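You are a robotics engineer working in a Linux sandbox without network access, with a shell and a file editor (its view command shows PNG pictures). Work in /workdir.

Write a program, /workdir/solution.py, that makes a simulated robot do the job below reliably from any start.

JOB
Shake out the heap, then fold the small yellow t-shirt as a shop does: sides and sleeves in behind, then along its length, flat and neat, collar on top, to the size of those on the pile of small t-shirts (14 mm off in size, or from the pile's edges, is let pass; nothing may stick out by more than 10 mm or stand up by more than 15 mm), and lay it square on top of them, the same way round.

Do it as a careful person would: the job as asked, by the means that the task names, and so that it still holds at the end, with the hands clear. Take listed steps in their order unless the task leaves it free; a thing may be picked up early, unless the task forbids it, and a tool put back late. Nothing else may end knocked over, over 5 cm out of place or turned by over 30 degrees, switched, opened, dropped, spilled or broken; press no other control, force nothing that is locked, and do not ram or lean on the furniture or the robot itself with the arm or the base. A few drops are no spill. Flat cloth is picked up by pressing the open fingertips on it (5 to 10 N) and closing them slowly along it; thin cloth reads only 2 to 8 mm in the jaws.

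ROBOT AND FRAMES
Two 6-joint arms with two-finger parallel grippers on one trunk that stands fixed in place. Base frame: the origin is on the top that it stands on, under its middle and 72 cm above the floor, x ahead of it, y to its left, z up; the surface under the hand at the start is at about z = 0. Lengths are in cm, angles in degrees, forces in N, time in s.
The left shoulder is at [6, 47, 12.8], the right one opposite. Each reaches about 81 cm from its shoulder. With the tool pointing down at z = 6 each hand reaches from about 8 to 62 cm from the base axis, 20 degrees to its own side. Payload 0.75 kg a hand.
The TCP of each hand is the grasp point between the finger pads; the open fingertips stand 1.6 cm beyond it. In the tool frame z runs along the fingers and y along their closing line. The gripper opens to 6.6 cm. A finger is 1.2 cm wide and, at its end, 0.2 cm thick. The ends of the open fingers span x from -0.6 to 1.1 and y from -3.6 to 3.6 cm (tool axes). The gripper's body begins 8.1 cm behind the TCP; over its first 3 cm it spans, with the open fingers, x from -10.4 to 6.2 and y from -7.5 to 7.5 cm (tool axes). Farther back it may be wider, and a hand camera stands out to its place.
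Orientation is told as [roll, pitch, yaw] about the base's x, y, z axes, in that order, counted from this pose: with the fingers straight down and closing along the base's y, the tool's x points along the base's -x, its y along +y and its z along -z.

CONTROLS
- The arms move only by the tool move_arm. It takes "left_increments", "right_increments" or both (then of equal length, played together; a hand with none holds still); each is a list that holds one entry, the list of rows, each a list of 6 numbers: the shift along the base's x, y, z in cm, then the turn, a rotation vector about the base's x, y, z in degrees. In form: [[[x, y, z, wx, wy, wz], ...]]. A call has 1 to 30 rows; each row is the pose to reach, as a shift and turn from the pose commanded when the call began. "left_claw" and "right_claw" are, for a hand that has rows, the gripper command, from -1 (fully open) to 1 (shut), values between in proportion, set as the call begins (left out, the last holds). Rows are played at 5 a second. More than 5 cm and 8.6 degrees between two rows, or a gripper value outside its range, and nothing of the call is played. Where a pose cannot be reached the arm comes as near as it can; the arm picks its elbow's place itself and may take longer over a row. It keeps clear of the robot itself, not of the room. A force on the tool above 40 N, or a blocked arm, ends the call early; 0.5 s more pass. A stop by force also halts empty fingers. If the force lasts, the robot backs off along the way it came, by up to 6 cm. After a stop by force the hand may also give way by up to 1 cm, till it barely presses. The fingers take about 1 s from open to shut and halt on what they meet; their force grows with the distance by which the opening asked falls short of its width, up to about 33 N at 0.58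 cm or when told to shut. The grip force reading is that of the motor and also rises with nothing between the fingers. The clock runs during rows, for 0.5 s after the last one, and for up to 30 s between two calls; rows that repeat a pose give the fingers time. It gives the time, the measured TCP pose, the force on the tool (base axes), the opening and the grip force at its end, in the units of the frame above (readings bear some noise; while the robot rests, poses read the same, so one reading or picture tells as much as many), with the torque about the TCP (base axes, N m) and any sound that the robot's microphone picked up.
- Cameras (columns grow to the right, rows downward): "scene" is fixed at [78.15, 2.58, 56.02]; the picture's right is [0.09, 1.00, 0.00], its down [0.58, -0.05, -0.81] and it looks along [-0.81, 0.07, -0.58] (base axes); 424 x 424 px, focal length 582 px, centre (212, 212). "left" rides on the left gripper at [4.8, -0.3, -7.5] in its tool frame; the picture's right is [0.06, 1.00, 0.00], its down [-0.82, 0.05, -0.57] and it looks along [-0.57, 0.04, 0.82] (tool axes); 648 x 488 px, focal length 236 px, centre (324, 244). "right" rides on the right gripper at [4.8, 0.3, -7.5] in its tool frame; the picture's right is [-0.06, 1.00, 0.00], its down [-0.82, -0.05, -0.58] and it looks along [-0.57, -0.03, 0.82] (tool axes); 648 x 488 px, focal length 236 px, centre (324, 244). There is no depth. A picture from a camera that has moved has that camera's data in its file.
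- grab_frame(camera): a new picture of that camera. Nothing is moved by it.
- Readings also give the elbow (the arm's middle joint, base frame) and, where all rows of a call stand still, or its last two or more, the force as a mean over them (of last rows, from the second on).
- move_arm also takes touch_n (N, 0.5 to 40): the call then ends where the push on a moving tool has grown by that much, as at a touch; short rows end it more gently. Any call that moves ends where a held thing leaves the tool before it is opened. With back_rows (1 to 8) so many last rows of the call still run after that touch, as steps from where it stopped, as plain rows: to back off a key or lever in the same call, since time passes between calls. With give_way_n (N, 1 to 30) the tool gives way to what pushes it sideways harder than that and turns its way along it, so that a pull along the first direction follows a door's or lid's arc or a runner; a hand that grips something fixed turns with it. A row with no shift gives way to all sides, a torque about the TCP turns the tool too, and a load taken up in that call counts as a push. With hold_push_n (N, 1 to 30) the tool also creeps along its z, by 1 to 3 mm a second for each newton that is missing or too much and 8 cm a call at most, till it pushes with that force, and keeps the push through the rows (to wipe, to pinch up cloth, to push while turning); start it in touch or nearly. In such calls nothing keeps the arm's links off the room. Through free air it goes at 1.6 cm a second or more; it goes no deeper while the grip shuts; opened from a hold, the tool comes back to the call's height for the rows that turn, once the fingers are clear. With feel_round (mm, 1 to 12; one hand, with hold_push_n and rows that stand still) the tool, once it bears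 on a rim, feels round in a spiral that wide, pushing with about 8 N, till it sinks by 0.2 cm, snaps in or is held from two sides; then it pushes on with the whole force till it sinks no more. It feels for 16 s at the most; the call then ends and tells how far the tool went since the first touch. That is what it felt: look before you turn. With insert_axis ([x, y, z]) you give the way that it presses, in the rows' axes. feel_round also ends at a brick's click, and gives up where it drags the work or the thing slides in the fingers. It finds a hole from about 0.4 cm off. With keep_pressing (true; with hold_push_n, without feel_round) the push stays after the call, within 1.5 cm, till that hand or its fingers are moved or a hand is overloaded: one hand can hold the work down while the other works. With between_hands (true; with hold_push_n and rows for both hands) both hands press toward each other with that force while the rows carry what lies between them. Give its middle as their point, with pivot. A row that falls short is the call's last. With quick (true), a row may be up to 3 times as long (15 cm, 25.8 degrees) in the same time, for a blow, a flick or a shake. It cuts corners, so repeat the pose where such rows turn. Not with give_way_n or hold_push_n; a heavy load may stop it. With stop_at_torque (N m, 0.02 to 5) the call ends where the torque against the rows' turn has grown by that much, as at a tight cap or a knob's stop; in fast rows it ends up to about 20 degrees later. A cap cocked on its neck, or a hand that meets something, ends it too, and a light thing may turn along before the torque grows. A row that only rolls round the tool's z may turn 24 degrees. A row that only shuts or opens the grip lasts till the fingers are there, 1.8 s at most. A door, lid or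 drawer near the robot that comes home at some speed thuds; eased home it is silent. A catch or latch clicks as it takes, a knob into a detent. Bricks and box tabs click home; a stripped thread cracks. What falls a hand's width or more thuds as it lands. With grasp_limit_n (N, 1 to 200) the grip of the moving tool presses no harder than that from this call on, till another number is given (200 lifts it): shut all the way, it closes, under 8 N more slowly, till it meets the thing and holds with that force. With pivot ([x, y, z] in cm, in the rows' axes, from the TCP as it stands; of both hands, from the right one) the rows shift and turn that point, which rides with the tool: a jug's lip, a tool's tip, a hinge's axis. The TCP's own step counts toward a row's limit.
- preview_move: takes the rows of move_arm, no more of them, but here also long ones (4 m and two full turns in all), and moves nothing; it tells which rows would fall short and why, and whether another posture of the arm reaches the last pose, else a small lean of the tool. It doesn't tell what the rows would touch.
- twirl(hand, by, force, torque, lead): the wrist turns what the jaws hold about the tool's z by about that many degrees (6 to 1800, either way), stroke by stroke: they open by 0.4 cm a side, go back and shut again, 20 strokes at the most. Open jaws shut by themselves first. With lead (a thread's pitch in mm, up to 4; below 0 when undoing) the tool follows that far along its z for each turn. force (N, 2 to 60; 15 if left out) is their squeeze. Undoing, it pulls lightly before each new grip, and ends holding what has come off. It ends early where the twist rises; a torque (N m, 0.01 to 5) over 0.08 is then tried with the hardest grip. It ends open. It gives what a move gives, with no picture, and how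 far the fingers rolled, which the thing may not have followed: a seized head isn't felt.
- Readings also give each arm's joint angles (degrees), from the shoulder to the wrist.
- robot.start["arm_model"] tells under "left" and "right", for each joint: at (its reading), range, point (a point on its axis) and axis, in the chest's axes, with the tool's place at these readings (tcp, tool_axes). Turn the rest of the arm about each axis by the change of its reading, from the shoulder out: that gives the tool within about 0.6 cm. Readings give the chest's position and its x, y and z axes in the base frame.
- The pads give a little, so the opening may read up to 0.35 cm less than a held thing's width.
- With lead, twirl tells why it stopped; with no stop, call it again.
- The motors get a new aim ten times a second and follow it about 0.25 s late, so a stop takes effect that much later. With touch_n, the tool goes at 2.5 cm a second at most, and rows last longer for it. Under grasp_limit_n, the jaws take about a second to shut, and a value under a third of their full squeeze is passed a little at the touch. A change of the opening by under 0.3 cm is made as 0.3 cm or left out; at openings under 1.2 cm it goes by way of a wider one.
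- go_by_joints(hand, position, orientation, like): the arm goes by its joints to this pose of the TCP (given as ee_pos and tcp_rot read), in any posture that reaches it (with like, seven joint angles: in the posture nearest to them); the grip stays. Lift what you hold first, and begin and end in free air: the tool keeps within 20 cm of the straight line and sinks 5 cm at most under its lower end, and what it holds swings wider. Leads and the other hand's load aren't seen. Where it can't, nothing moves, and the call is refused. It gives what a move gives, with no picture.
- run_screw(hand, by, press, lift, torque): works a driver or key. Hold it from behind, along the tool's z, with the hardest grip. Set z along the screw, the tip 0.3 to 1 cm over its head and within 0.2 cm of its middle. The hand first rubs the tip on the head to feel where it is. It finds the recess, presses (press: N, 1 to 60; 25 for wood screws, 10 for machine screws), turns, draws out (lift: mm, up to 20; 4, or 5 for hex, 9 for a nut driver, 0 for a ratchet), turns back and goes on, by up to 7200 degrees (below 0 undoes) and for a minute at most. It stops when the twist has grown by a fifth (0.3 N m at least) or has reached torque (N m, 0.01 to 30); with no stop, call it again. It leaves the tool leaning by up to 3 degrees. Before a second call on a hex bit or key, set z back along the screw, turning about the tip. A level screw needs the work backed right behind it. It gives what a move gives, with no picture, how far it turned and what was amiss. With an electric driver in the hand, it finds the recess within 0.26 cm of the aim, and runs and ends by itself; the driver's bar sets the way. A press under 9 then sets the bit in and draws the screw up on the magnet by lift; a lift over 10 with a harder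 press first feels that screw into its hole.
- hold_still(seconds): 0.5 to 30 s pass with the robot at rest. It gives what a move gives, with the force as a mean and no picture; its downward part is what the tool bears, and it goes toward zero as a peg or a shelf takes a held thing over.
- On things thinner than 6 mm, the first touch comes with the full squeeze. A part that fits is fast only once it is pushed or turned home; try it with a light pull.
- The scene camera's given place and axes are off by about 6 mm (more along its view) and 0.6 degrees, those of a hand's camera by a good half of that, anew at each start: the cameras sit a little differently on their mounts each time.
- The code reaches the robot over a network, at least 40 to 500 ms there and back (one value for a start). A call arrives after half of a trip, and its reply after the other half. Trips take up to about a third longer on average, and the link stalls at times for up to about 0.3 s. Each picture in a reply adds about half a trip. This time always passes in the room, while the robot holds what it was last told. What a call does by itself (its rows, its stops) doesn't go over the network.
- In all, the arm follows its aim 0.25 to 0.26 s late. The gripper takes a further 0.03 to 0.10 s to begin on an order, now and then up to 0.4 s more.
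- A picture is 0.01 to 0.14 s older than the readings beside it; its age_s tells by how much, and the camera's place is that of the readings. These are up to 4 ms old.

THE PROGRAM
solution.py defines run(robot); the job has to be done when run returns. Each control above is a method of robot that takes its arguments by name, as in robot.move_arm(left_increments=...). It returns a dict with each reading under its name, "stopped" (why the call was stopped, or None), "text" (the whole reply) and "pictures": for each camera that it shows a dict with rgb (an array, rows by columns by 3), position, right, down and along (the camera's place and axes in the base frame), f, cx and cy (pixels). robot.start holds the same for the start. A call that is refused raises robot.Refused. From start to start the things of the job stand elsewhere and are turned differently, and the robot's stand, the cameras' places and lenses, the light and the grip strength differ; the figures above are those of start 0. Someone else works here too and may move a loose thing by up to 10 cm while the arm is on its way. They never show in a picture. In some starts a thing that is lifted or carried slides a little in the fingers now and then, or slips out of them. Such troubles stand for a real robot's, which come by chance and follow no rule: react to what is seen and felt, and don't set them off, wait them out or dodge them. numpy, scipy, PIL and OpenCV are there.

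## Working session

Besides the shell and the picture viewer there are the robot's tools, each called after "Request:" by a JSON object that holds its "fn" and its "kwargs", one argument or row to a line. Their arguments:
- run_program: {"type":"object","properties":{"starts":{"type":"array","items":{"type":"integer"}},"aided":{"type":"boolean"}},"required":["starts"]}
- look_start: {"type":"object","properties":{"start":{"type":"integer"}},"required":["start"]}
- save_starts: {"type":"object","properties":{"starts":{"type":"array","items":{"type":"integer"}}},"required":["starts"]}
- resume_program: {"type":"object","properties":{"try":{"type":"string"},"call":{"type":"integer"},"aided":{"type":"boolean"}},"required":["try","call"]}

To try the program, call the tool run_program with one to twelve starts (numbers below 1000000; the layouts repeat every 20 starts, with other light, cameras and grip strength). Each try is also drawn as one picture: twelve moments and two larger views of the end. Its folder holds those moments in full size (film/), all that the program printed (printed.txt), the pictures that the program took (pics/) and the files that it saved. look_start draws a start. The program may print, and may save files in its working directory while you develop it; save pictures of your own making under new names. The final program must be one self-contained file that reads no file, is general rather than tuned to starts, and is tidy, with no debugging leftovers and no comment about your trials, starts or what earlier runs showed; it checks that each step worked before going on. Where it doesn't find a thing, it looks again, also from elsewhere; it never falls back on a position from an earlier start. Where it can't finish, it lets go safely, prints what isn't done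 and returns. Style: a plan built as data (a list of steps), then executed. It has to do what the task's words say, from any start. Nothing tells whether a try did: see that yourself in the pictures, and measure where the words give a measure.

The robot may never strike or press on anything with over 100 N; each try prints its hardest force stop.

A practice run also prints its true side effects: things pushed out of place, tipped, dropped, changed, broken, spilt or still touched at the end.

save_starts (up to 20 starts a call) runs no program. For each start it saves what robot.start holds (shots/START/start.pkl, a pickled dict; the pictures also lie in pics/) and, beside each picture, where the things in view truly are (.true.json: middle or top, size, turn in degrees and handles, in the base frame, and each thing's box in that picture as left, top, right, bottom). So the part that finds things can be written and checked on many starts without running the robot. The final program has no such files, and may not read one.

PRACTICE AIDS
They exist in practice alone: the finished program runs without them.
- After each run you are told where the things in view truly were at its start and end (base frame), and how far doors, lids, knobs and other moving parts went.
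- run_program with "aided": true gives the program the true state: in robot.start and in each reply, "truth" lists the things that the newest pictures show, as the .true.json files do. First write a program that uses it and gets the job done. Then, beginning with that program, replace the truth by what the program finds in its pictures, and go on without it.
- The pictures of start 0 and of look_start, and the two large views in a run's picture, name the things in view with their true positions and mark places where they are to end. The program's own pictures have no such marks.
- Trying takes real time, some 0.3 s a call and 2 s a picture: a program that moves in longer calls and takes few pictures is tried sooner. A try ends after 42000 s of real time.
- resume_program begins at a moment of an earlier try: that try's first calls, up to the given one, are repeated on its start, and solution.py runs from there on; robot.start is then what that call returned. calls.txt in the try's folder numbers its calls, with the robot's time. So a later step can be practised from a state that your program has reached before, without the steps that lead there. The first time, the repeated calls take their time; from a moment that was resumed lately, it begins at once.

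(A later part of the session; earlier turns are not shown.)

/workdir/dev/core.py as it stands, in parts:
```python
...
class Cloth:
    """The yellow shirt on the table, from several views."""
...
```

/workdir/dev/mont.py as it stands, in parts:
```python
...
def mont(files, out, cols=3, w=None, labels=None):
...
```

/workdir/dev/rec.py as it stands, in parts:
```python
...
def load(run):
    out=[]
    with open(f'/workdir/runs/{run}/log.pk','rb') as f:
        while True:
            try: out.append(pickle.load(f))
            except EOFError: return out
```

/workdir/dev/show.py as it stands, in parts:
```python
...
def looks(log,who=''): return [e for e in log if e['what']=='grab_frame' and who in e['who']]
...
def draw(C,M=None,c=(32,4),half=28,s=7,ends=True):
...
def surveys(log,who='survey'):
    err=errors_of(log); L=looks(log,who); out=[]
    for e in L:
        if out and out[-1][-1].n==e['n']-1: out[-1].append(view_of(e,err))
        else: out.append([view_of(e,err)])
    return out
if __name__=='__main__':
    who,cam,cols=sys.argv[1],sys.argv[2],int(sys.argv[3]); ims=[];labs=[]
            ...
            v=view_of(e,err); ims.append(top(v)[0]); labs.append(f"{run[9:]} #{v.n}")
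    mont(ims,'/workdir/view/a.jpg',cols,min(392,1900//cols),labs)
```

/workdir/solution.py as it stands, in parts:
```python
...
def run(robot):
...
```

Request:
{"fn": "run_program", "kwargs": {
  "starts": [0,3,4,6,15,1,12,17,2,5,9,10],
  "aided": true
}}

```text
start 0: the program ran to its end; ended at 212 s after 134 calls; force stops 0; side effects: none; picture: runs/006_start0/film.png
truly, at the start (base frame, cm): small yellow t-shirt middle [35.6, 7.1, 2.1], its own corners (two of the hem, then the upper outer ends) [[42.1, -0.5, 0.2], [41.7, 4.7, 2.2], [45.3, 14.6, 0.3], [25.8, 5.3, 0.1]], the middle of its top edge [40.3, 14.9, 0.8], 26% lying open; folded white t-shirt middle [29.0, -26.8, 3.0], turned -112.0 degrees; folded pink t-shirt middle [29.2, -27.2, 1.0], turned -113.0 degrees
truly, at the end (base frame, cm): small yellow t-shirt middle [31.5, -25.4, 5.3], its own corners (two of the hem, then the upper outer ends) [[40.7, -20.4, 3.4], [26.7, -15.7, 3.9], [27.9, -30.4, 4.1], [39.9, -21.4, 4.9]], the middle of its top edge [39.3, -24.1, 2.8], 30% lying open; folded white t-shirt middle [29.0, -26.8, 3.0], turned -112.0 degrees; folded pink t-shirt middle [29.2, -27.2, 1.0], turned -113.0 degrees
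truly, parts that move: lowest towel arm turns from 0 (shut) to 122 (open) degrees: 42 at the start, 42 to 42 on the way, 42 at the end; top towel arm turns from 0 (shut) to 122 (open) degrees: 12 at the start, 12 to 12 on the way, 12 at the end

start 3: the program ran to its end; ended at 233 s after 152 calls; force stops 0; side effects: none; picture: runs/006_start3/film.png
truly, at the start (base frame, cm): small yellow t-shirt middle [35.6, 7.0, 2.1], its own corners (two of the hem, then the upper outer ends) [[40.4, -1.7, 0.2], [41.1, 3.5, 2.2], [46.6, 12.5, 0.3], [25.6, 7.3, 0.1]], the middle of its top edge [41.7, 13.8, 0.8], 27% lying open; folded white t-shirt middle [28.0, -32.2, 3.0], turned -97.0 degrees; folded pink t-shirt middle [28.3, -32.5, 1.0], turned -99.0 degrees; glass cloth middle [74.2, 21.5, 16.1], its own corners [[80.5, 31.3, 5.9], [66.7, 13.7, 5.7], [67.9, 12.6, 6.0], [82.0, 29.5, 6.0]], 13% lying open; lowest towel arm middle [76.5, 24.4, 26.0], turned to 42.0 degrees (shut 0.0, open 122.0)
truly, at the end (base frame, cm): small yellow t-shirt middle [28.7, -32.3, 5.7], its own corners (two of the hem, then the upper outer ends) [[34.0, -28.7, 5.6], [29.6, -38.8, 4.2], [32.4, -37.8, 4.1], [39.1, -26.4, 0.4]], the middle of its top edge [35.5, -32.9, 4.3], 32% lying open; folded white t-shirt middle [28.0, -32.2, 3.0], turned -97.0 degrees; folded pink t-shirt middle [28.3, -32.5, 1.0], turned -99.0 degrees
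truly, parts that move: lowest towel arm turns from 0 (shut) to 122 (open) degrees: 42 at the start, 42 to 42 on the way, 42 at the end; top towel arm turns from 0 (shut) to 122 (open) degrees: 12 at the start, 12 to 12 on the way, 12 at the end

start 4: the program ran to its end; ended at 171 s after 132 calls; force stops 0; side effects: none; picture: runs/006_start4/film.png
truly, at the start (base frame, cm): small yellow t-shirt middle [40.7, 2.1, 2.1], its own corners (two of the hem, then the upper outer ends) [[49.9, -1.6, 0.2], [47.2, 2.8, 2.2], [45.9, 13.3, 0.3], [32.8, -3.9, 0.1]], the middle of its top edge [41.2, 11.3, 0.8], 26% lying open; folded white t-shirt middle [27.2, -47.7, 3.0], turned -84.0 degrees; folded pink t-shirt middle [27.5, -47.9, 1.0], turned -85.0 degrees
truly, at the end (base frame, cm): small yellow t-shirt middle [28.5, -3.4, 1.2], its own corners (two of the hem, then the upper outer ends) [[10.4, -10.9, 0.4], [14.5, 5.1, 1.2], [34.0, -4.8, 3.0], [32.2, -10.4, 1.4]], the middle of its top edge [41.2, -4.5, 0.2], 50% lying open; folded white t-shirt middle [27.2, -47.7, 3.0], turned -84.0 degrees; folded pink t-shirt middle [27.5, -47.9, 1.0], turned -85.0 degrees
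truly, parts that move: lowest towel arm turns from 0 (shut) to 122 (open) degrees: 42 at the start, 42 to 42 on the way, 42 at the end

start 6: the program ran to its end; ended at 130 s after 93 calls; force stops 0; side effects: none; picture: runs/006_start6/film.png
truly, at the start (base frame, cm): small yellow t-shirt middle [35.8, 7.2, 2.1], its own corners (two of the hem, then the upper outer ends) [[45.7, 6.8, 0.2], [41.7, 10.0, 2.2], [36.9, 19.5, 0.3], [30.3, -1.1, 0.1]], the middle of its top edge [33.2, 16.0, 0.8], 26% lying open; folded white t-shirt middle [30.0, -31.6, 3.0], turned -59.0 degrees; folded pink t-shirt middle [30.4, -31.6, 1.0], turned -60.0 degrees; glass cloth middle [74.2, 21.5, 16.1], its own corners [[80.5, 31.3, 5.9], [66.7, 13.7, 5.7], [67.9, 12.6, 6.0], [82.0, 29.5, 6.0]], 13% lying open; lowest towel arm middle [76.5, 24.4, 26.0], turned to 42.0 degrees (shut 0.0, open 122.0)
truly, at the end (base frame, cm): small yellow t-shirt middle [30.3, 6.5, 0.7], its own corners (two of the hem, then the upper outer ends) [[16.0, -9.4, 1.1], [12.7, 15.9, 1.2], [35.5, 17.1, 0.2], [34.2, -1.9, 0.1]], the middle of its top edge [44.3, 8.0, 0.2], 78% lying open; folded white t-shirt middle [30.0, -31.6, 3.0], turned -59.0 degrees; folded pink t-shirt middle [30.4, -31.6, 1.0], turned -60.0 degrees; top towel arm middle [71.7, 31.3, 35.0], turned to 12.0 degrees (shut 0.0, open 122.0)
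truly, parts that move: lowest towel arm turns from 0 (shut) to 122 (open) degrees: 42 at the start, 42 to 42 on the way, 42 at the end; top towel arm turns from 0 (shut) to 122 (open) degrees: 12 at the start, 12 to 12 on the way, 12 at the end

start 15: the program ran to its end; ended at 140 s after 74 calls; force stops 0; side effects: none; picture: runs/006_start15/film.png
truly, at the start (base frame, cm): small yellow t-shirt middle [35.7, 7.2, 2.1], its own corners (two of the hem, then the upper outer ends) [[45.2, 4.1, 0.2], [42.2, 8.3, 2.2], [40.0, 18.7, 0.3], [28.3, 0.5, 0.1]], the middle of its top edge [35.6, 16.3, 0.8], 26% lying open; folded white t-shirt middle [29.2, -41.0, 3.0], turned -91.0 degrees; folded pink t-shirt middle [29.5, -41.3, 1.0], turned -92.0 degrees; top towel arm middle [71.7, 31.3, 35.0], turned to 12.0 degrees (shut 0.0, open 122.0)
truly, at the end (base frame, cm): small yellow t-shirt middle [32.7, 3.2, 0.7], its own corners (two of the hem, then the upper outer ends) [[15.9, -7.9, 0.4], [15.6, 16.0, 0.6], [38.6, 7.4, 0.1], [39.1, -2.1, 0.1]], the middle of its top edge [47.7, 2.3, 0.2], 74% lying open; folded white t-shirt middle [29.2, -41.0, 3.0], turned -91.0 degrees; folded pink t-shirt middle [29.5, -41.3, 1.0], turned -92.0 degrees
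truly, parts that move: top towel arm turns from 0 (shut) to 122 (open) degrees: 12 at the start, 12 to 12 on the way, 12 at the end; lowest towel arm turns from 0 (shut) to 122 (open) degrees: 42 at the start, 42 to 42 on the way, 42 at the end

start 1: the program ran to its end; ended at 137 s after 88 calls; force stops 0; side effects: none; picture: runs/006_start1/film.png
truly, at the start (base frame, cm): small yellow t-shirt middle [35.6, 7.6, 2.1], its own corners (two of the hem, then the upper outer ends) [[36.0, 17.5, 0.2], [32.7, 13.5, 2.2], [23.3, 8.7, 0.3], [43.9, 2.1, 0.1]], the middle of its top edge [26.8, 5.0, 0.8], 26% lying open; top towel arm middle [71.7, 31.3, 35.0], turned to 12.0 degrees (shut 0.0, open 122.0); glass cloth middle [74.2, 21.5, 16.1], its own corners [[80.5, 31.3, 5.9], [66.7, 13.7, 5.7], [67.9, 12.6, 6.0], [82.0, 29.5, 6.0]], 13% lying open; lowest towel arm middle [76.5, 24.4, 26.0], turned to 42.0 degrees (shut 0.0, open 122.0); folded white t-shirt middle [27.6, -42.1, 3.0], turned -107.0 degrees; folded pink t-shirt middle [27.8, -42.4, 1.0], turned -108.0 degrees
truly, at the end (base frame, cm): small yellow t-shirt middle [30.5, 2.7, 0.5], its own corners (two of the hem, then the upper outer ends) [[47.9, 15.4, 1.1], [48.4, -9.3, 1.2], [22.6, -5.1, 0.1], [22.0, 15.4, 0.1]], the middle of its top edge [15.2, 2.7, 0.2], 88% lying open; folded white t-shirt middle [27.6, -42.1, 3.0], turned -107.0 degrees
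truly, parts that move: top towel arm turns from 0 (shut) to 122 (open) degrees: 12 at the start, 12 to 12 on the way, 12 at the end; lowest towel arm turns from 0 (shut) to 122 (open) degrees: 42 at the start, 42 to 42 on the way, 42 at the end; second towel arm turns from 0 (shut) to 122 (open) degrees: 77 at the start, 77 to 77 on the way, 77 at the end

start 12: the program ran to its end; ended at 229 s after 125 calls; force stops 0; side effects: none; picture: runs/006_start12/film.png
truly, at the start (base frame, cm): small yellow t-shirt middle [35.7, 7.5, 2.1], its own corners (two of the hem, then the upper outer ends) [[40.8, 16.0, 0.2], [36.0, 14.0, 2.2], [25.5, 14.3, 0.3], [40.5, -1.2, 0.1]], the middle of its top edge [26.7, 9.4, 0.8], 27% lying open; folded white t-shirt middle [29.1, -32.9, 3.0], turned -71.0 degrees; folded pink t-shirt middle [29.5, -33.1, 1.0], turned -72.0 degrees; glass cloth middle [74.2, 21.5, 16.1], its own corners [[80.5, 31.3, 5.9], [66.7, 13.7, 5.7], [67.9, 12.6, 6.0], [82.0, 29.5, 6.0]], 13% lying open; lowest towel arm middle [76.5, 24.4, 26.0], turned to 42.0 degrees (shut 0.0, open 122.0)
truly, at the end (base frame, cm): small yellow t-shirt middle [30.5, -31.7, 6.2], its own corners (two of the hem, then the upper outer ends) [[29.8, -27.0, 4.2], [34.4, -30.9, 4.1], [28.9, -32.3, 5.3], [35.6, -25.0, 3.8]], the middle of its top edge [33.8, -27.2, 7.0], 24% lying open; folded white t-shirt middle [29.1, -32.9, 3.0], turned -71.0 degrees; folded pink t-shirt middle [29.5, -33.1, 1.0], turned -72.0 degrees; top towel arm middle [71.7, 31.3, 35.0], turned to 12.0 degrees (shut 0.0, open 122.0)
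truly, parts that move: lowest towel arm turns from 0 (shut) to 122 (open) degrees: 42 at the start, 42 to 42 on the way, 42 at the end; top towel arm turns from 0 (shut) to 122 (open) degrees: 12 at the start, 12 to 12 on the way, 12 at the end

start 17: the program ran to its end; ended at 131 s after 97 calls; force stops 0; side effects: none; picture: runs/006_start17/film.png
truly, at the start (base frame, cm): small yellow t-shirt middle [35.3, 7.5, 2.1], its own corners (two of the hem, then the upper outer ends) [[27.9, 14.2, 0.2], [29.0, 9.1, 2.2], [26.7, -1.2, 0.3], [44.8, 10.5, 0.1]], the middle of its top edge [31.8, -0.9, 0.8], 27% lying open; folded white t-shirt middle [35.3, -25.9, 3.0], turned -122.0 degrees; folded pink t-shirt middle [35.4, -26.3, 1.0], turned -123.0 degrees; top towel arm middle [71.7, 31.3, 35.0], turned to 12.0 degrees (shut 0.0, open 122.0); glass cloth middle [74.2, 21.5, 16.1], its own corners [[80.5, 31.3, 5.9], [66.7, 13.7, 5.7], [67.9, 12.6, 6.0], [82.0, 29.5, 6.0]], 13% lying open
truly, at the end (base frame, cm): small yellow t-shirt middle [30.3, 7.5, 0.7], its own corners (two of the hem, then the upper outer ends) [[33.5, 25.0, 0.2], [17.1, 21.8, 0.2], [16.1, -7.1, 0.7], [36.9, 3.6, 0.4]], the middle of its top edge [34.6, -6.2, 0.2], 80% lying open; folded white t-shirt middle [35.3, -25.9, 3.0], turned -122.0 degrees; folded pink t-shirt middle [35.4, -26.3, 1.0], turned -123.0 degrees
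truly, parts that move: top towel arm turns from 0 (shut) to 122 (open) degrees: 12 at the start, 12 to 12 on the way, 12 at the end; lowest towel arm turns from 0 (shut) to 122 (open) degrees: 42 at the start, 42 to 42 on the way, 42 at the end

start 2: the program ran to its end; ended at 154 s after 84 calls; force stops 0; side effects: none; picture: runs/006_start2/film.png
truly, at the start (base frame, cm): small yellow t-shirt middle [35.2, 7.4, 2.1], its own corners (two of the hem, then the upper outer ends) [[25.3, 8.2, 0.2], [29.2, 4.8, 2.2], [33.6, -4.8, 0.3], [41.0, 15.5, 0.1]], the middle of its top edge [37.5, -1.5, 0.8], 26% lying open; top towel arm middle [71.7, 31.3, 35.0], turned to 12.0 degrees (shut 0.0, open 122.0); folded white t-shirt middle [33.8, -41.1, 3.0], turned -75.0 degrees; glass cloth middle [74.2, 21.5, 16.1], its own corners [[80.5, 31.3, 5.9], [66.7, 13.7, 5.7], [67.9, 12.6, 6.0], [82.0, 29.5, 6.0]], 13% lying open; folded pink t-shirt middle [34.1, -41.3, 1.0], turned -77.0 degrees; lowest towel arm middle [76.5, 24.4, 26.0], turned to 42.0 degrees (shut 0.0, open 122.0)
truly, at the end (base frame, cm): small yellow t-shirt middle [31.5, 1.0, 0.5], its own corners (two of the hem, then the upper outer ends) [[48.7, 13.9, 0.8], [49.3, -9.8, 1.1], [26.9, -8.7, 0.2], [24.8, 12.1, 0.1]], the middle of its top edge [15.9, -0.1, 0.2], 88% lying open; folded white t-shirt middle [33.8, -41.1, 3.0], turned -75.0 degrees; top towel arm middle [71.7, 31.3, 35.0], turned to 12.0 degrees (shut 0.0, open 122.0); folded pink t-shirt middle [34.1, -41.3, 1.0], turned -77.0 degrees
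truly, parts that move: top towel arm turns from 0 (shut) to 122 (open) degrees: 12 at the start, 12 to 12 on the way, 12 at the end; lowest towel arm turns from 0 (shut) to 122 (open) degrees: 42 at the start, 42 to 42 on the way, 42 at the end

start 5: the program ran to its end; ended at 129 s after 81 calls; force stops 0; side effects: none; picture: runs/006_start5/film.png
truly, at the start (base frame, cm): small yellow t-shirt middle [35.2, 7.4, 2.1], its own corners (two of the hem, then the upper outer ends) [[25.3, 8.2, 0.2], [29.2, 4.8, 2.2], [33.6, -4.8, 0.3], [41.0, 15.5, 0.1]], the middle of its top edge [37.4, -1.5, 0.8], 26% lying open; folded white t-shirt middle [28.9, -29.0, 3.0], turned -58.0 degrees; folded pink t-shirt middle [29.3, -29.1, 1.0], turned -59.0 degrees
truly, at the end (base frame, cm): small yellow t-shirt middle [29.0, 6.1, 0.6], its own corners (two of the hem, then the upper outer ends) [[19.0, 25.4, 0.3], [42.7, 19.7, 1.5], [45.3, -4.3, 0.5], [26.5, 3.5, 0.1]], the middle of its top edge [24.5, -8.6, 0.2], 82% lying open; folded white t-shirt middle [28.9, -29.0, 3.0], turned -58.0 degrees; folded pink t-shirt middle [29.3, -29.1, 1.0], turned -59.0 degrees; top towel arm middle [71.7, 31.3, 35.0], turned to 12.0 degrees (shut 0.0, open 122.0)
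truly, parts that move: lowest towel arm turns from 0 (shut) to 122 (open) degrees: 42 at the start, 42 to 42 on the way, 42 at the end; second towel arm turns from 0 (shut) to 122 (open) degrees: 77 at the start, 77 to 77 on the way, 77 at the end; top towel arm turns from 0 (shut) to 122 (open) degrees: 12 at the start, 12 to 12 on the way, 12 at the end

start 9: the program ran to its end; ended at 136 s after 80 calls; force stops 0; side effects: none; picture: runs/006_start9/film.png
truly, at the start (base frame, cm): small yellow t-shirt middle [35.2, 7.3, 2.1], its own corners (two of the hem, then the upper outer ends) [[25.3, 6.5, 0.2], [29.7, 3.8, 2.2], [35.7, -4.9, 0.3], [39.5, 16.3, 0.1]], the middle of its top edge [38.9, -1.0, 0.8], 27% lying open; folded white t-shirt middle [31.1, -24.8, 3.0], turned -127.0 degrees; folded pink t-shirt middle [31.2, -25.2, 1.0], turned -128.0 degrees
truly, at the end (base frame, cm): small yellow t-shirt middle [31.9, 12.2, 0.7], its own corners (two of the hem, then the upper outer ends) [[47.5, 23.7, 2.3], [45.0, 0.2, 1.8], [28.1, -7.7, 0.2], [28.5, 24.2, 0.3]], the middle of its top edge [19.7, 10.9, 0.2], 77% lying open; folded white t-shirt middle [31.1, -24.8, 3.0], turned -127.0 degrees; folded pink t-shirt middle [31.2, -25.2, 1.0], turned -128.0 degrees
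truly, parts that move: lowest towel arm turns from 0 (shut) to 122 (open) degrees: 42 at the start, 42 to 42 on the way, 42 at the end; top towel arm turns from 0 (shut) to 122 (open) degrees: 12 at the start, 12 to 12 on the way, 12 at the end

start 10: the program ran to its end; ended at 129 s after 80 calls; force stops 0; side effects: none; picture: runs/006_start10/film.png
truly, at the start (base frame, cm): small yellow t-shirt middle [35.4, 7.5, 2.1], its own corners (two of the hem, then the upper outer ends) [[29.2, 15.3, 0.2], [29.4, 10.1, 2.2], [25.4, 0.4, 0.3], [45.2, 8.9, 0.1]], the middle of its top edge [30.5, -0.2, 0.8], 27% lying open; folded white t-shirt middle [36.2, -32.7, 3.0], turned -53.0 degrees; folded pink t-shirt middle [36.6, -32.8, 1.0], turned -55.0 degrees
truly, at the end (base frame, cm): small yellow t-shirt middle [29.5, 3.2, 0.7], its own corners (two of the hem, then the upper outer ends) [[14.9, -12.4, 1.4], [12.4, 12.3, 0.2], [32.8, 17.5, 0.1], [35.6, -2.6, 0.1]], the middle of its top edge [41.6, 6.5, 0.2], 75% lying open; folded white t-shirt middle [36.2, -32.7, 3.0], turned -53.0 degrees; folded pink t-shirt middle [36.6, -32.8, 1.0], turned -55.0 degrees; top towel arm middle [71.7, 31.3, 35.0], turned to 12.0 degrees (shut 0.0, open 122.0)
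truly, parts that move: lowest towel arm turns from 0 (shut) to 122 (open) degrees: 42 at the start, 42 to 42 on the way, 42 at the end; top towel arm turns from 0 (shut) to 122 (open) degrees: 12 at the start, 12 to 12 on the way, 12 at the end
```

```bash
cd /workdir/dev; export OMP_NUM_THREADS=1; cat > seq.py <<'E'
from show import *
import sys
def seq(run,maxn=None):
    log=load(run); ims=[];labs=[]; S=surveys(log)
    says=[e for e in log if e['what']=='say' and e['text'].split()[0] in('did','setback','folded')]
    last=0
    for V in S[:maxn]:
        C=Cloth(V); t=[e['text'].replace('did ','').replace('setback','X').replace("'",'')[:34] for e in says if last<=e['n']<V[0].n]; last=V[0].n
        ims.append(draw(C,None,(31,4),27,ends=False)); labs.append(f"{run[9:]}#{V[0].n} "+(t[-1] if t else ''))
    return ims,labs
if __name__=='__main__':
    cols=int(sys.argv[2]); I=[];L=[]
    for n in sys.argv[3:]:
        i,l=seq(f'{sys.argv[1]}_start{n}'); I+=i; L+=l
    mont(I,'/workdir/view/a.jpg',cols,min(378,1960//cols),L)
E
python3 seq.py 006 8 0 3 12 4 6; for n in 0 3 12 4; do grep real ../runs/006_start$n/trace.txt | tail -1 | sed 's/.*t=/t=/'; done
```

```text
t=None real=3881
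t=None real=3980
t=None real=3704
t=None real=3201
```

View /workdir/view/a.jpg

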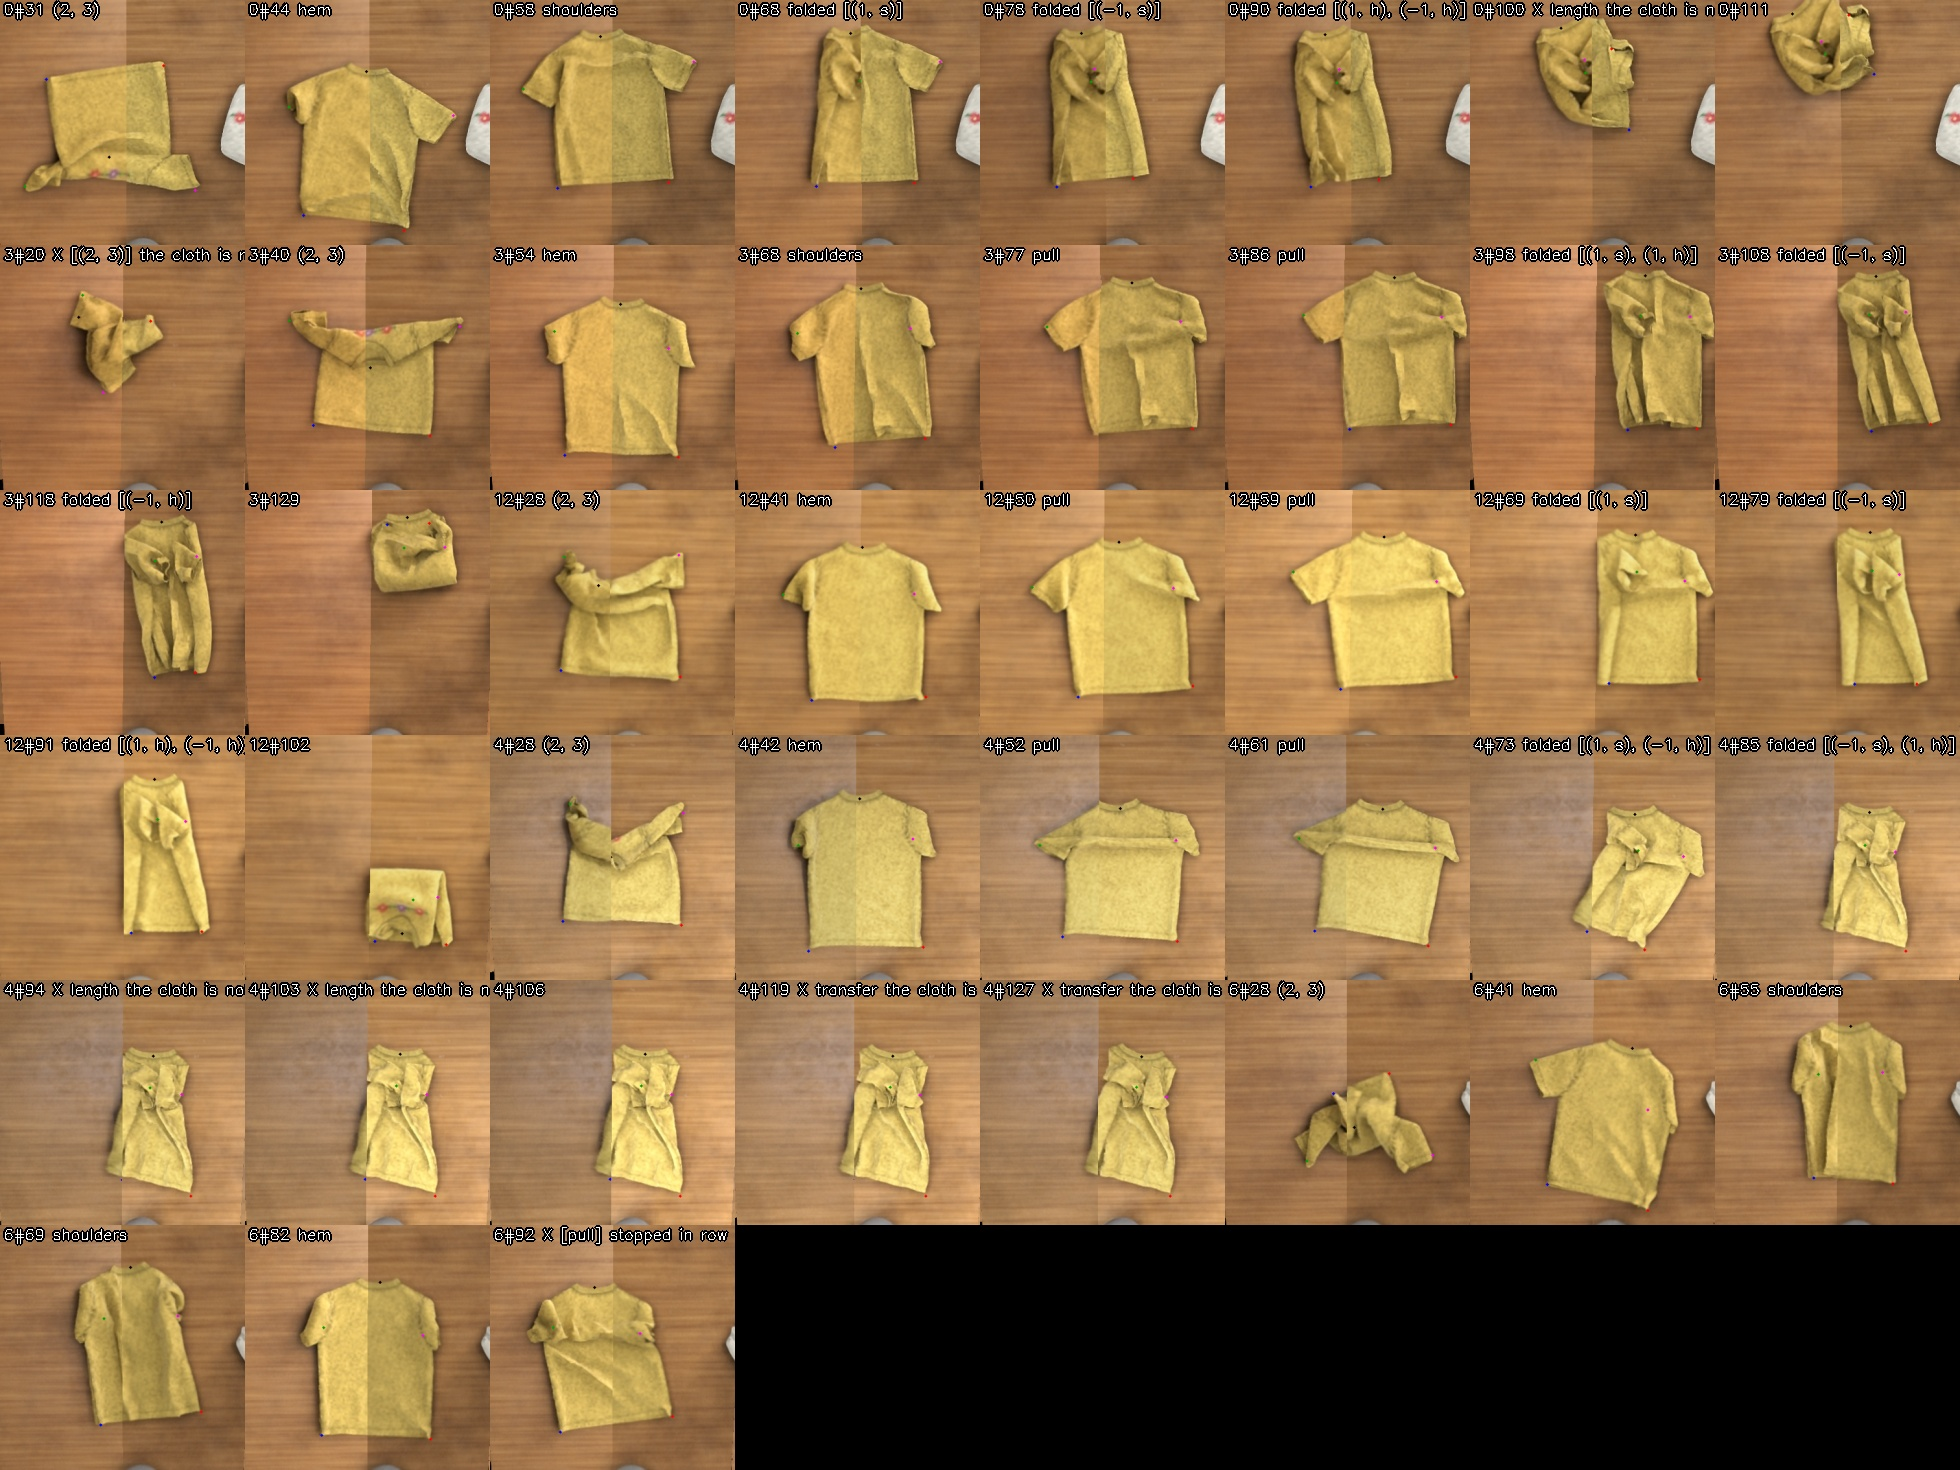

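```bash
cd /workdir/dev; export OMP_NUM_THREADS=1; python3 seq.py 006 8 15 1 17 2 5 9 10; grep -h 'setback' ../runs/006*/trace.txt | cut -c1-170
```

```text
  >> setback length the cloth is not in the fingers
  >> setback [(2, 3)] the cloth is not in the fingers
  >> setback [(-1, 's'), (-1, 'h')] the hands cannot get at the cloth there
  >> setback length the cloth is not in the fingers
  >> setback length the cloth is not in the fingers
  >> setback transfer the cloth is not in the fingers
  >> setback transfer the cloth is not in the fingers
  >> setback [(2, 3)] the cloth is not in the fingers
  >> setback ['hem'] stopped in row 3 (right hand): the held thing left the tool; the commanded pose is now the measured one
  >> setback ['pull'] stopped in row 5 (right hand): the held thing left the tool; the commanded pose is now the measured one
```

View /workdir/view/a.jpg

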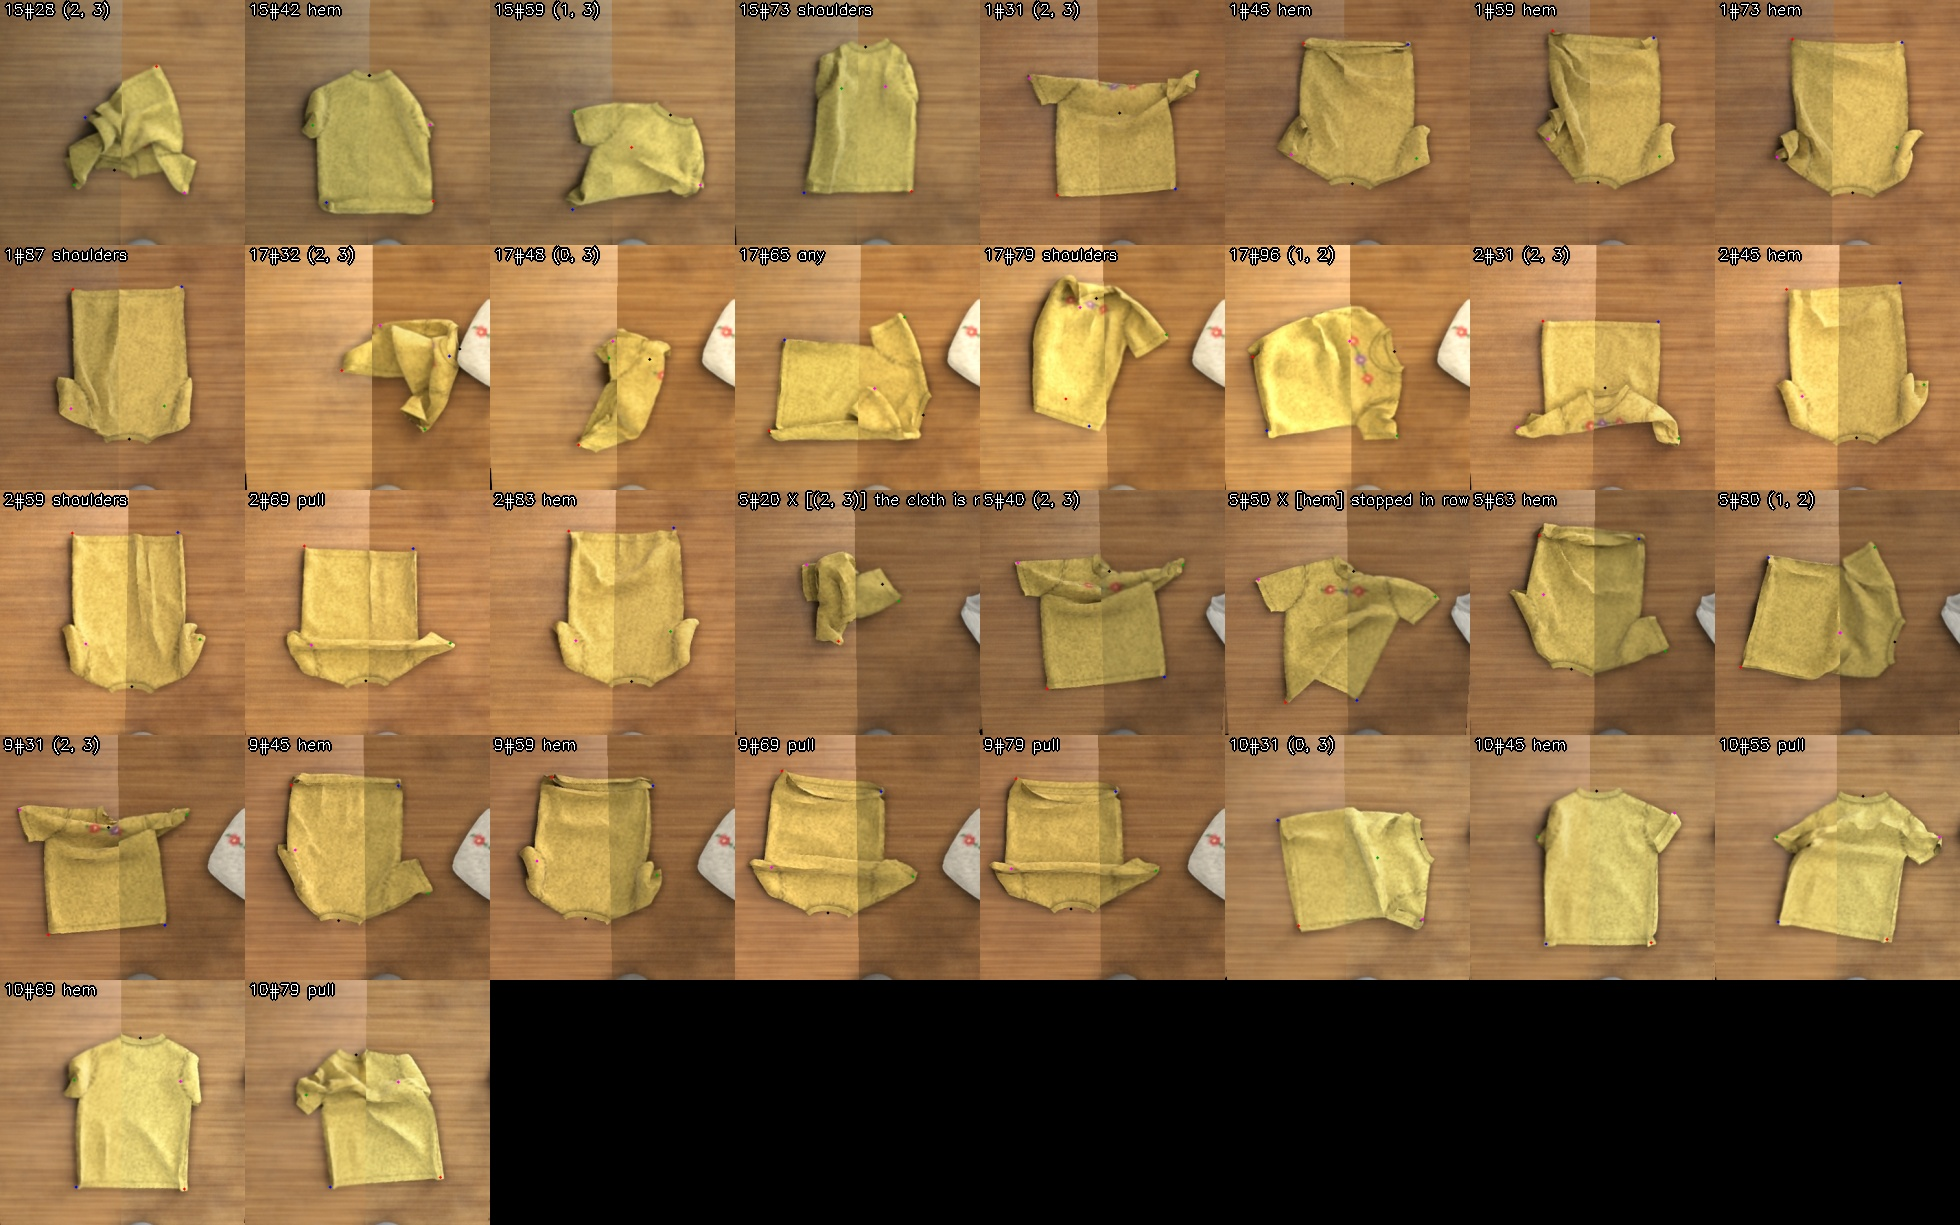

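```bash
cd /workdir/dev; export OMP_NUM_THREADS=1; cat > t2.py <<'E'
from show import *
ims=[];labs=[]
for n in (0,3,4,6,15,1,12,2,5,9,10):
    log=load(f'006_start{n}'); 
    for i,e in enumerate(log):
        if e['what']=='grab_frame' and e['args']['camera']=='scene' and 'fling' in e['who']:
            did=next(x['text'] for x in log[i:] if x['what']=='say')
            t=[t for x in log[i-1:i+1] if 'reply' in x for t in x['reply'].get('truth') or [] if 'yellow' in t['name']]
            t2=[t for x in log[i+1:i+8] if 'reply' in x for t in x['reply'].get('truth') or [] if 'yellow' in t['name']]
            if not t or not('hem' in did or 'shou' in did): continue
            c=np.array(t[-1]['own_corners']); nk=np.array(t[-1]['neck']); s=np.sign(log[i+1]['reply']['left_ee_pos'][0]-30)
            c2=np.array(t2[-1]['own_corners']); n2=np.array(t2[-1]['neck'])
            print(n,e['n'],did[4:9],'fwd',np.round(s*(c[2:,0]-nk[0]),0),'lat',np.round(abs(c[2:,1]-nk[1])),'dz',np.round(c[2:,2]-nk[2]),'neckz',nk[2],'-> lat',np.round(abs(c2[2:,1]-n2[1])))
            if len(ims)<12 and n in(0,3,6,12,2,10): ims.append(e['reply']['pictures']['scene']['rgb'][...,::-1]); labs.append(f'{n} {e["n"]} {did}')
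mont(ims,'/workdir/view/a.jpg',6,300,labs)
E
python3 t2.py
```

```text
0 39 hem fwd [1. 0.] lat [16. 17.] dz [5. 7.] neckz 5.9 -> lat [17. 19.]
0 53 shoul fwd [-7. -6.] lat [13. 17.] dz [-10.  -7.] neckz 36.1 -> lat [17. 21.]
3 49 hem fwd [3. 5.] lat [16. 11.] dz [4. 6.] neckz 7.4 -> lat [14. 11.]
3 63 shoul fwd [0. 2.] lat [8. 9.] dz [-13.  -9.] neckz 36.6 -> lat [14. 11.]
4 37 hem fwd [1. 2.] lat [17. 12.] dz [4. 6.] neckz 8.0 -> lat [13. 12.]
6 36 hem fwd [-2.  8.] lat [16.  8.] dz [4. 7.] neckz 5.4 -> lat [21.  4.]
6 50 shoul fwd [ 1. -1.] lat [8. 5.] dz [-14. -14.] neckz 36.2 -> lat [7. 7.]
6 64 shoul fwd [-0.  2.] lat [ 4. 11.] dz [-12.  -8.] neckz 34.7 -> lat [ 6. 10.]
6 77 hem fwd [5. 5.] lat [15. 13.] dz [5. 6.] neckz 7.6 -> lat [12. 10.]
15 37 hem fwd [3. 0.] lat [15. 13.] dz [6. 5.] neckz 7.7 -> lat [13. 13.]
15 68 shoul fwd [1. 2.] lat [6. 4.] dz [-14. -14.] neckz 36.3 -> lat [5. 4.]
1 40 hem fwd [ 2. -3.] lat [16. 11.] dz [5. 6.] neckz 6.7 -> lat [14. 14.]
1 54 hem fwd [3. 2.] lat [14. 13.] dz [4. 6.] neckz 9.4 -> lat [14. 12.]
1 68 hem fwd [3. 1.] lat [11. 15.] dz [4. 5.] neckz 7.9 -> lat [10. 17.]
1 82 shoul fwd [2. 4.] lat [ 5. 12.] dz [-11. -12.] neckz 35.7 -> lat [ 8. 13.]
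12 36 hem fwd [5. 2.] lat [17. 12.] dz [4. 6.] neckz 7.0 -> lat [17. 11.]
2 40 hem fwd [3. 4.] lat [17. 13.] dz [4. 6.] neckz 6.9 -> lat [15. 12.]
2 54 shoul fwd [-0. -1.] lat [10.  9.] dz [-10.  -8.] neckz 35.3 -> lat [15. 10.]
2 78 hem fwd [4. 2.] lat [15. 12.] dz [6. 7.] neckz 6.6 -> lat [ 9. 12.]
5 58 hem fwd [-2. -4.] lat [17. 13.] dz [4. 7.] neckz 7.3 -> lat [20.  6.]
9 40 hem fwd [-2. -1.] lat [14. 14.] dz [4. 6.] neckz 6.6 -> lat [20. 10.]
9 54 hem fwd [3. 3.] lat [18. 13.] dz [4. 7.] neckz 9.5 -> lat [16. 11.]
10 40 hem fwd [ 2. -3.] lat [16. 14.] dz [4. 6.] neckz 7.2 -> lat [13. 18.]
10 64 hem fwd [3. 2.] lat [16. 10.] dz [5. 6.] neckz 7.8 -> lat [14.  9.]
```

View /workdir/view/a.jpg

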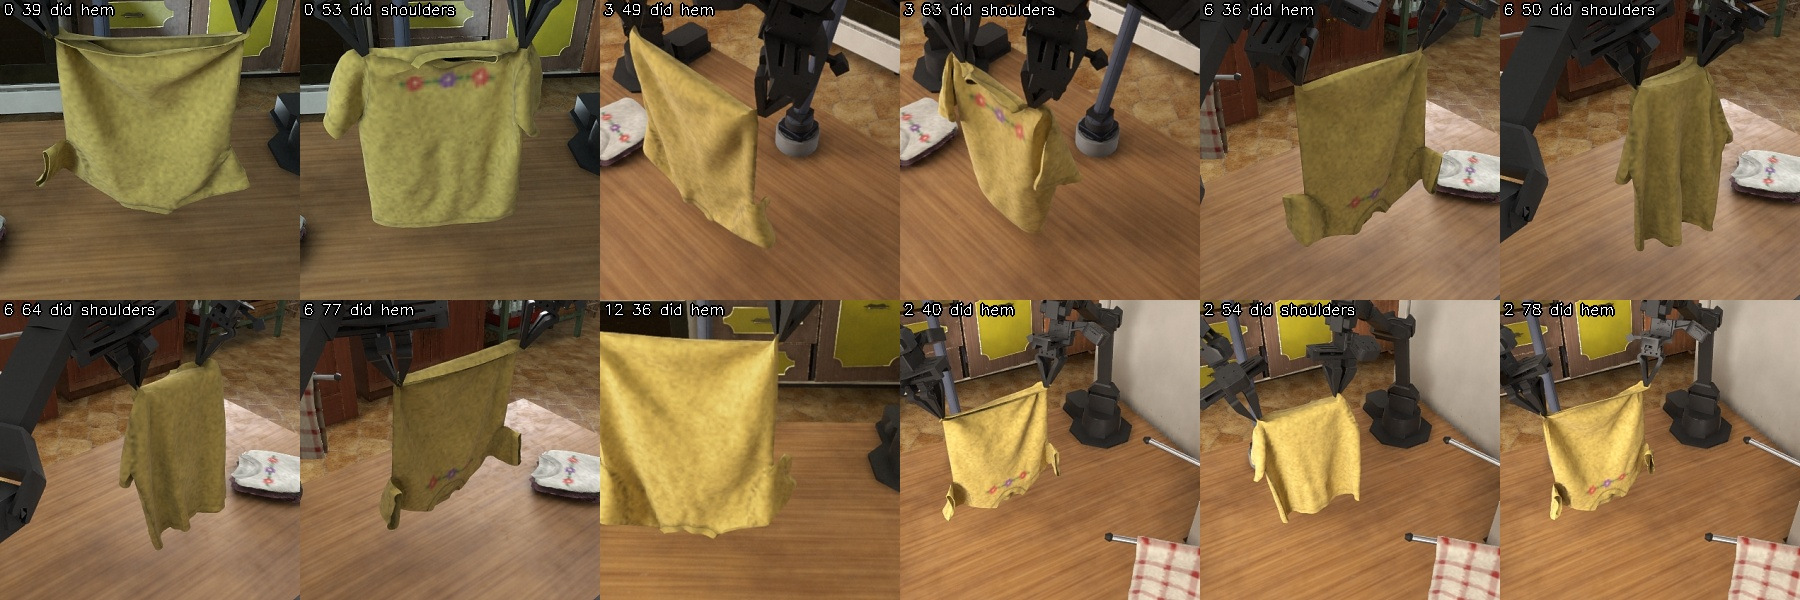

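```bash
cd /workdir/dev; export OMP_NUM_THREADS=1; cat > raw.py <<'E'
from show import *
import sys
ims=[];labs=[]
for a in sys.argv[3:]:
    run,ns=a.split(':'); log=load(run); want=set()
    for p in ns.split(','):
        q=list(map(int,p.split('-'))); want|=set(range(q[0],q[-1]+1))
    for e in looks(log):
        if e['n'] in want: ims.append(next(iter(e['reply']['pictures'].values()))['rgb'][:,:,::-1]); labs.append(f"{run[9:]} #{e['n']} {e['args']['camera']} {e['who'][-20:]}")
ims=[i[:424,42:606] if i.shape[1]>500 else np.pad(i,((0,0),(70,70),(0,0))) for i in ims]
mont(ims,'/workdir/view/a.jpg',int(sys.argv[1]),int(sys.argv[2]),labs)
E
grep -E '^#' ../runs/006_start12/trace.txt | sed -n '60,125p' | grep camera | awk '{printf "%s %s %s; ",$1,$2,$4}'; python3 raw.py 5 390 006_start12:66,76,87,88,91,92,99,102,103,113-125 006_start3:140-152
```

```text
#60 survey/look 'right'}; #62 fold/take/look 'left'}; #66 fold/look 'left'}; #69 survey/look 'left'}; #70 survey/look 'right'}; #72 fold/take/look 'right'}; #76 fold/look 'right'}; #79 survey/look 'left'}; #80 survey/look 'right'}; #82 fold/take/look 'left'}; #83 fold/take/look 'right'}; #87 fold/look 'left'}; #88 fold/look 'right'}; #91 survey/look 'left'}; #92 survey/look 'right'}; #94 take/look 'left'}; #95 take/look 'right'}; #99 look 'left'}; #102 survey/look 'left'}; #103 survey/look 'right'}; #105 pile_look/look 'right'}; #107 pile_look/look 'right'}; #110 take/look 'right'}; #114 look 'scene'}; #115 look 'left'}; #117 look 'left'}; #118 look 'right'}; #120 look 'right'}; #123 pile_look/look 'right'}; #125 pile_look/look 'right'}; 
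```

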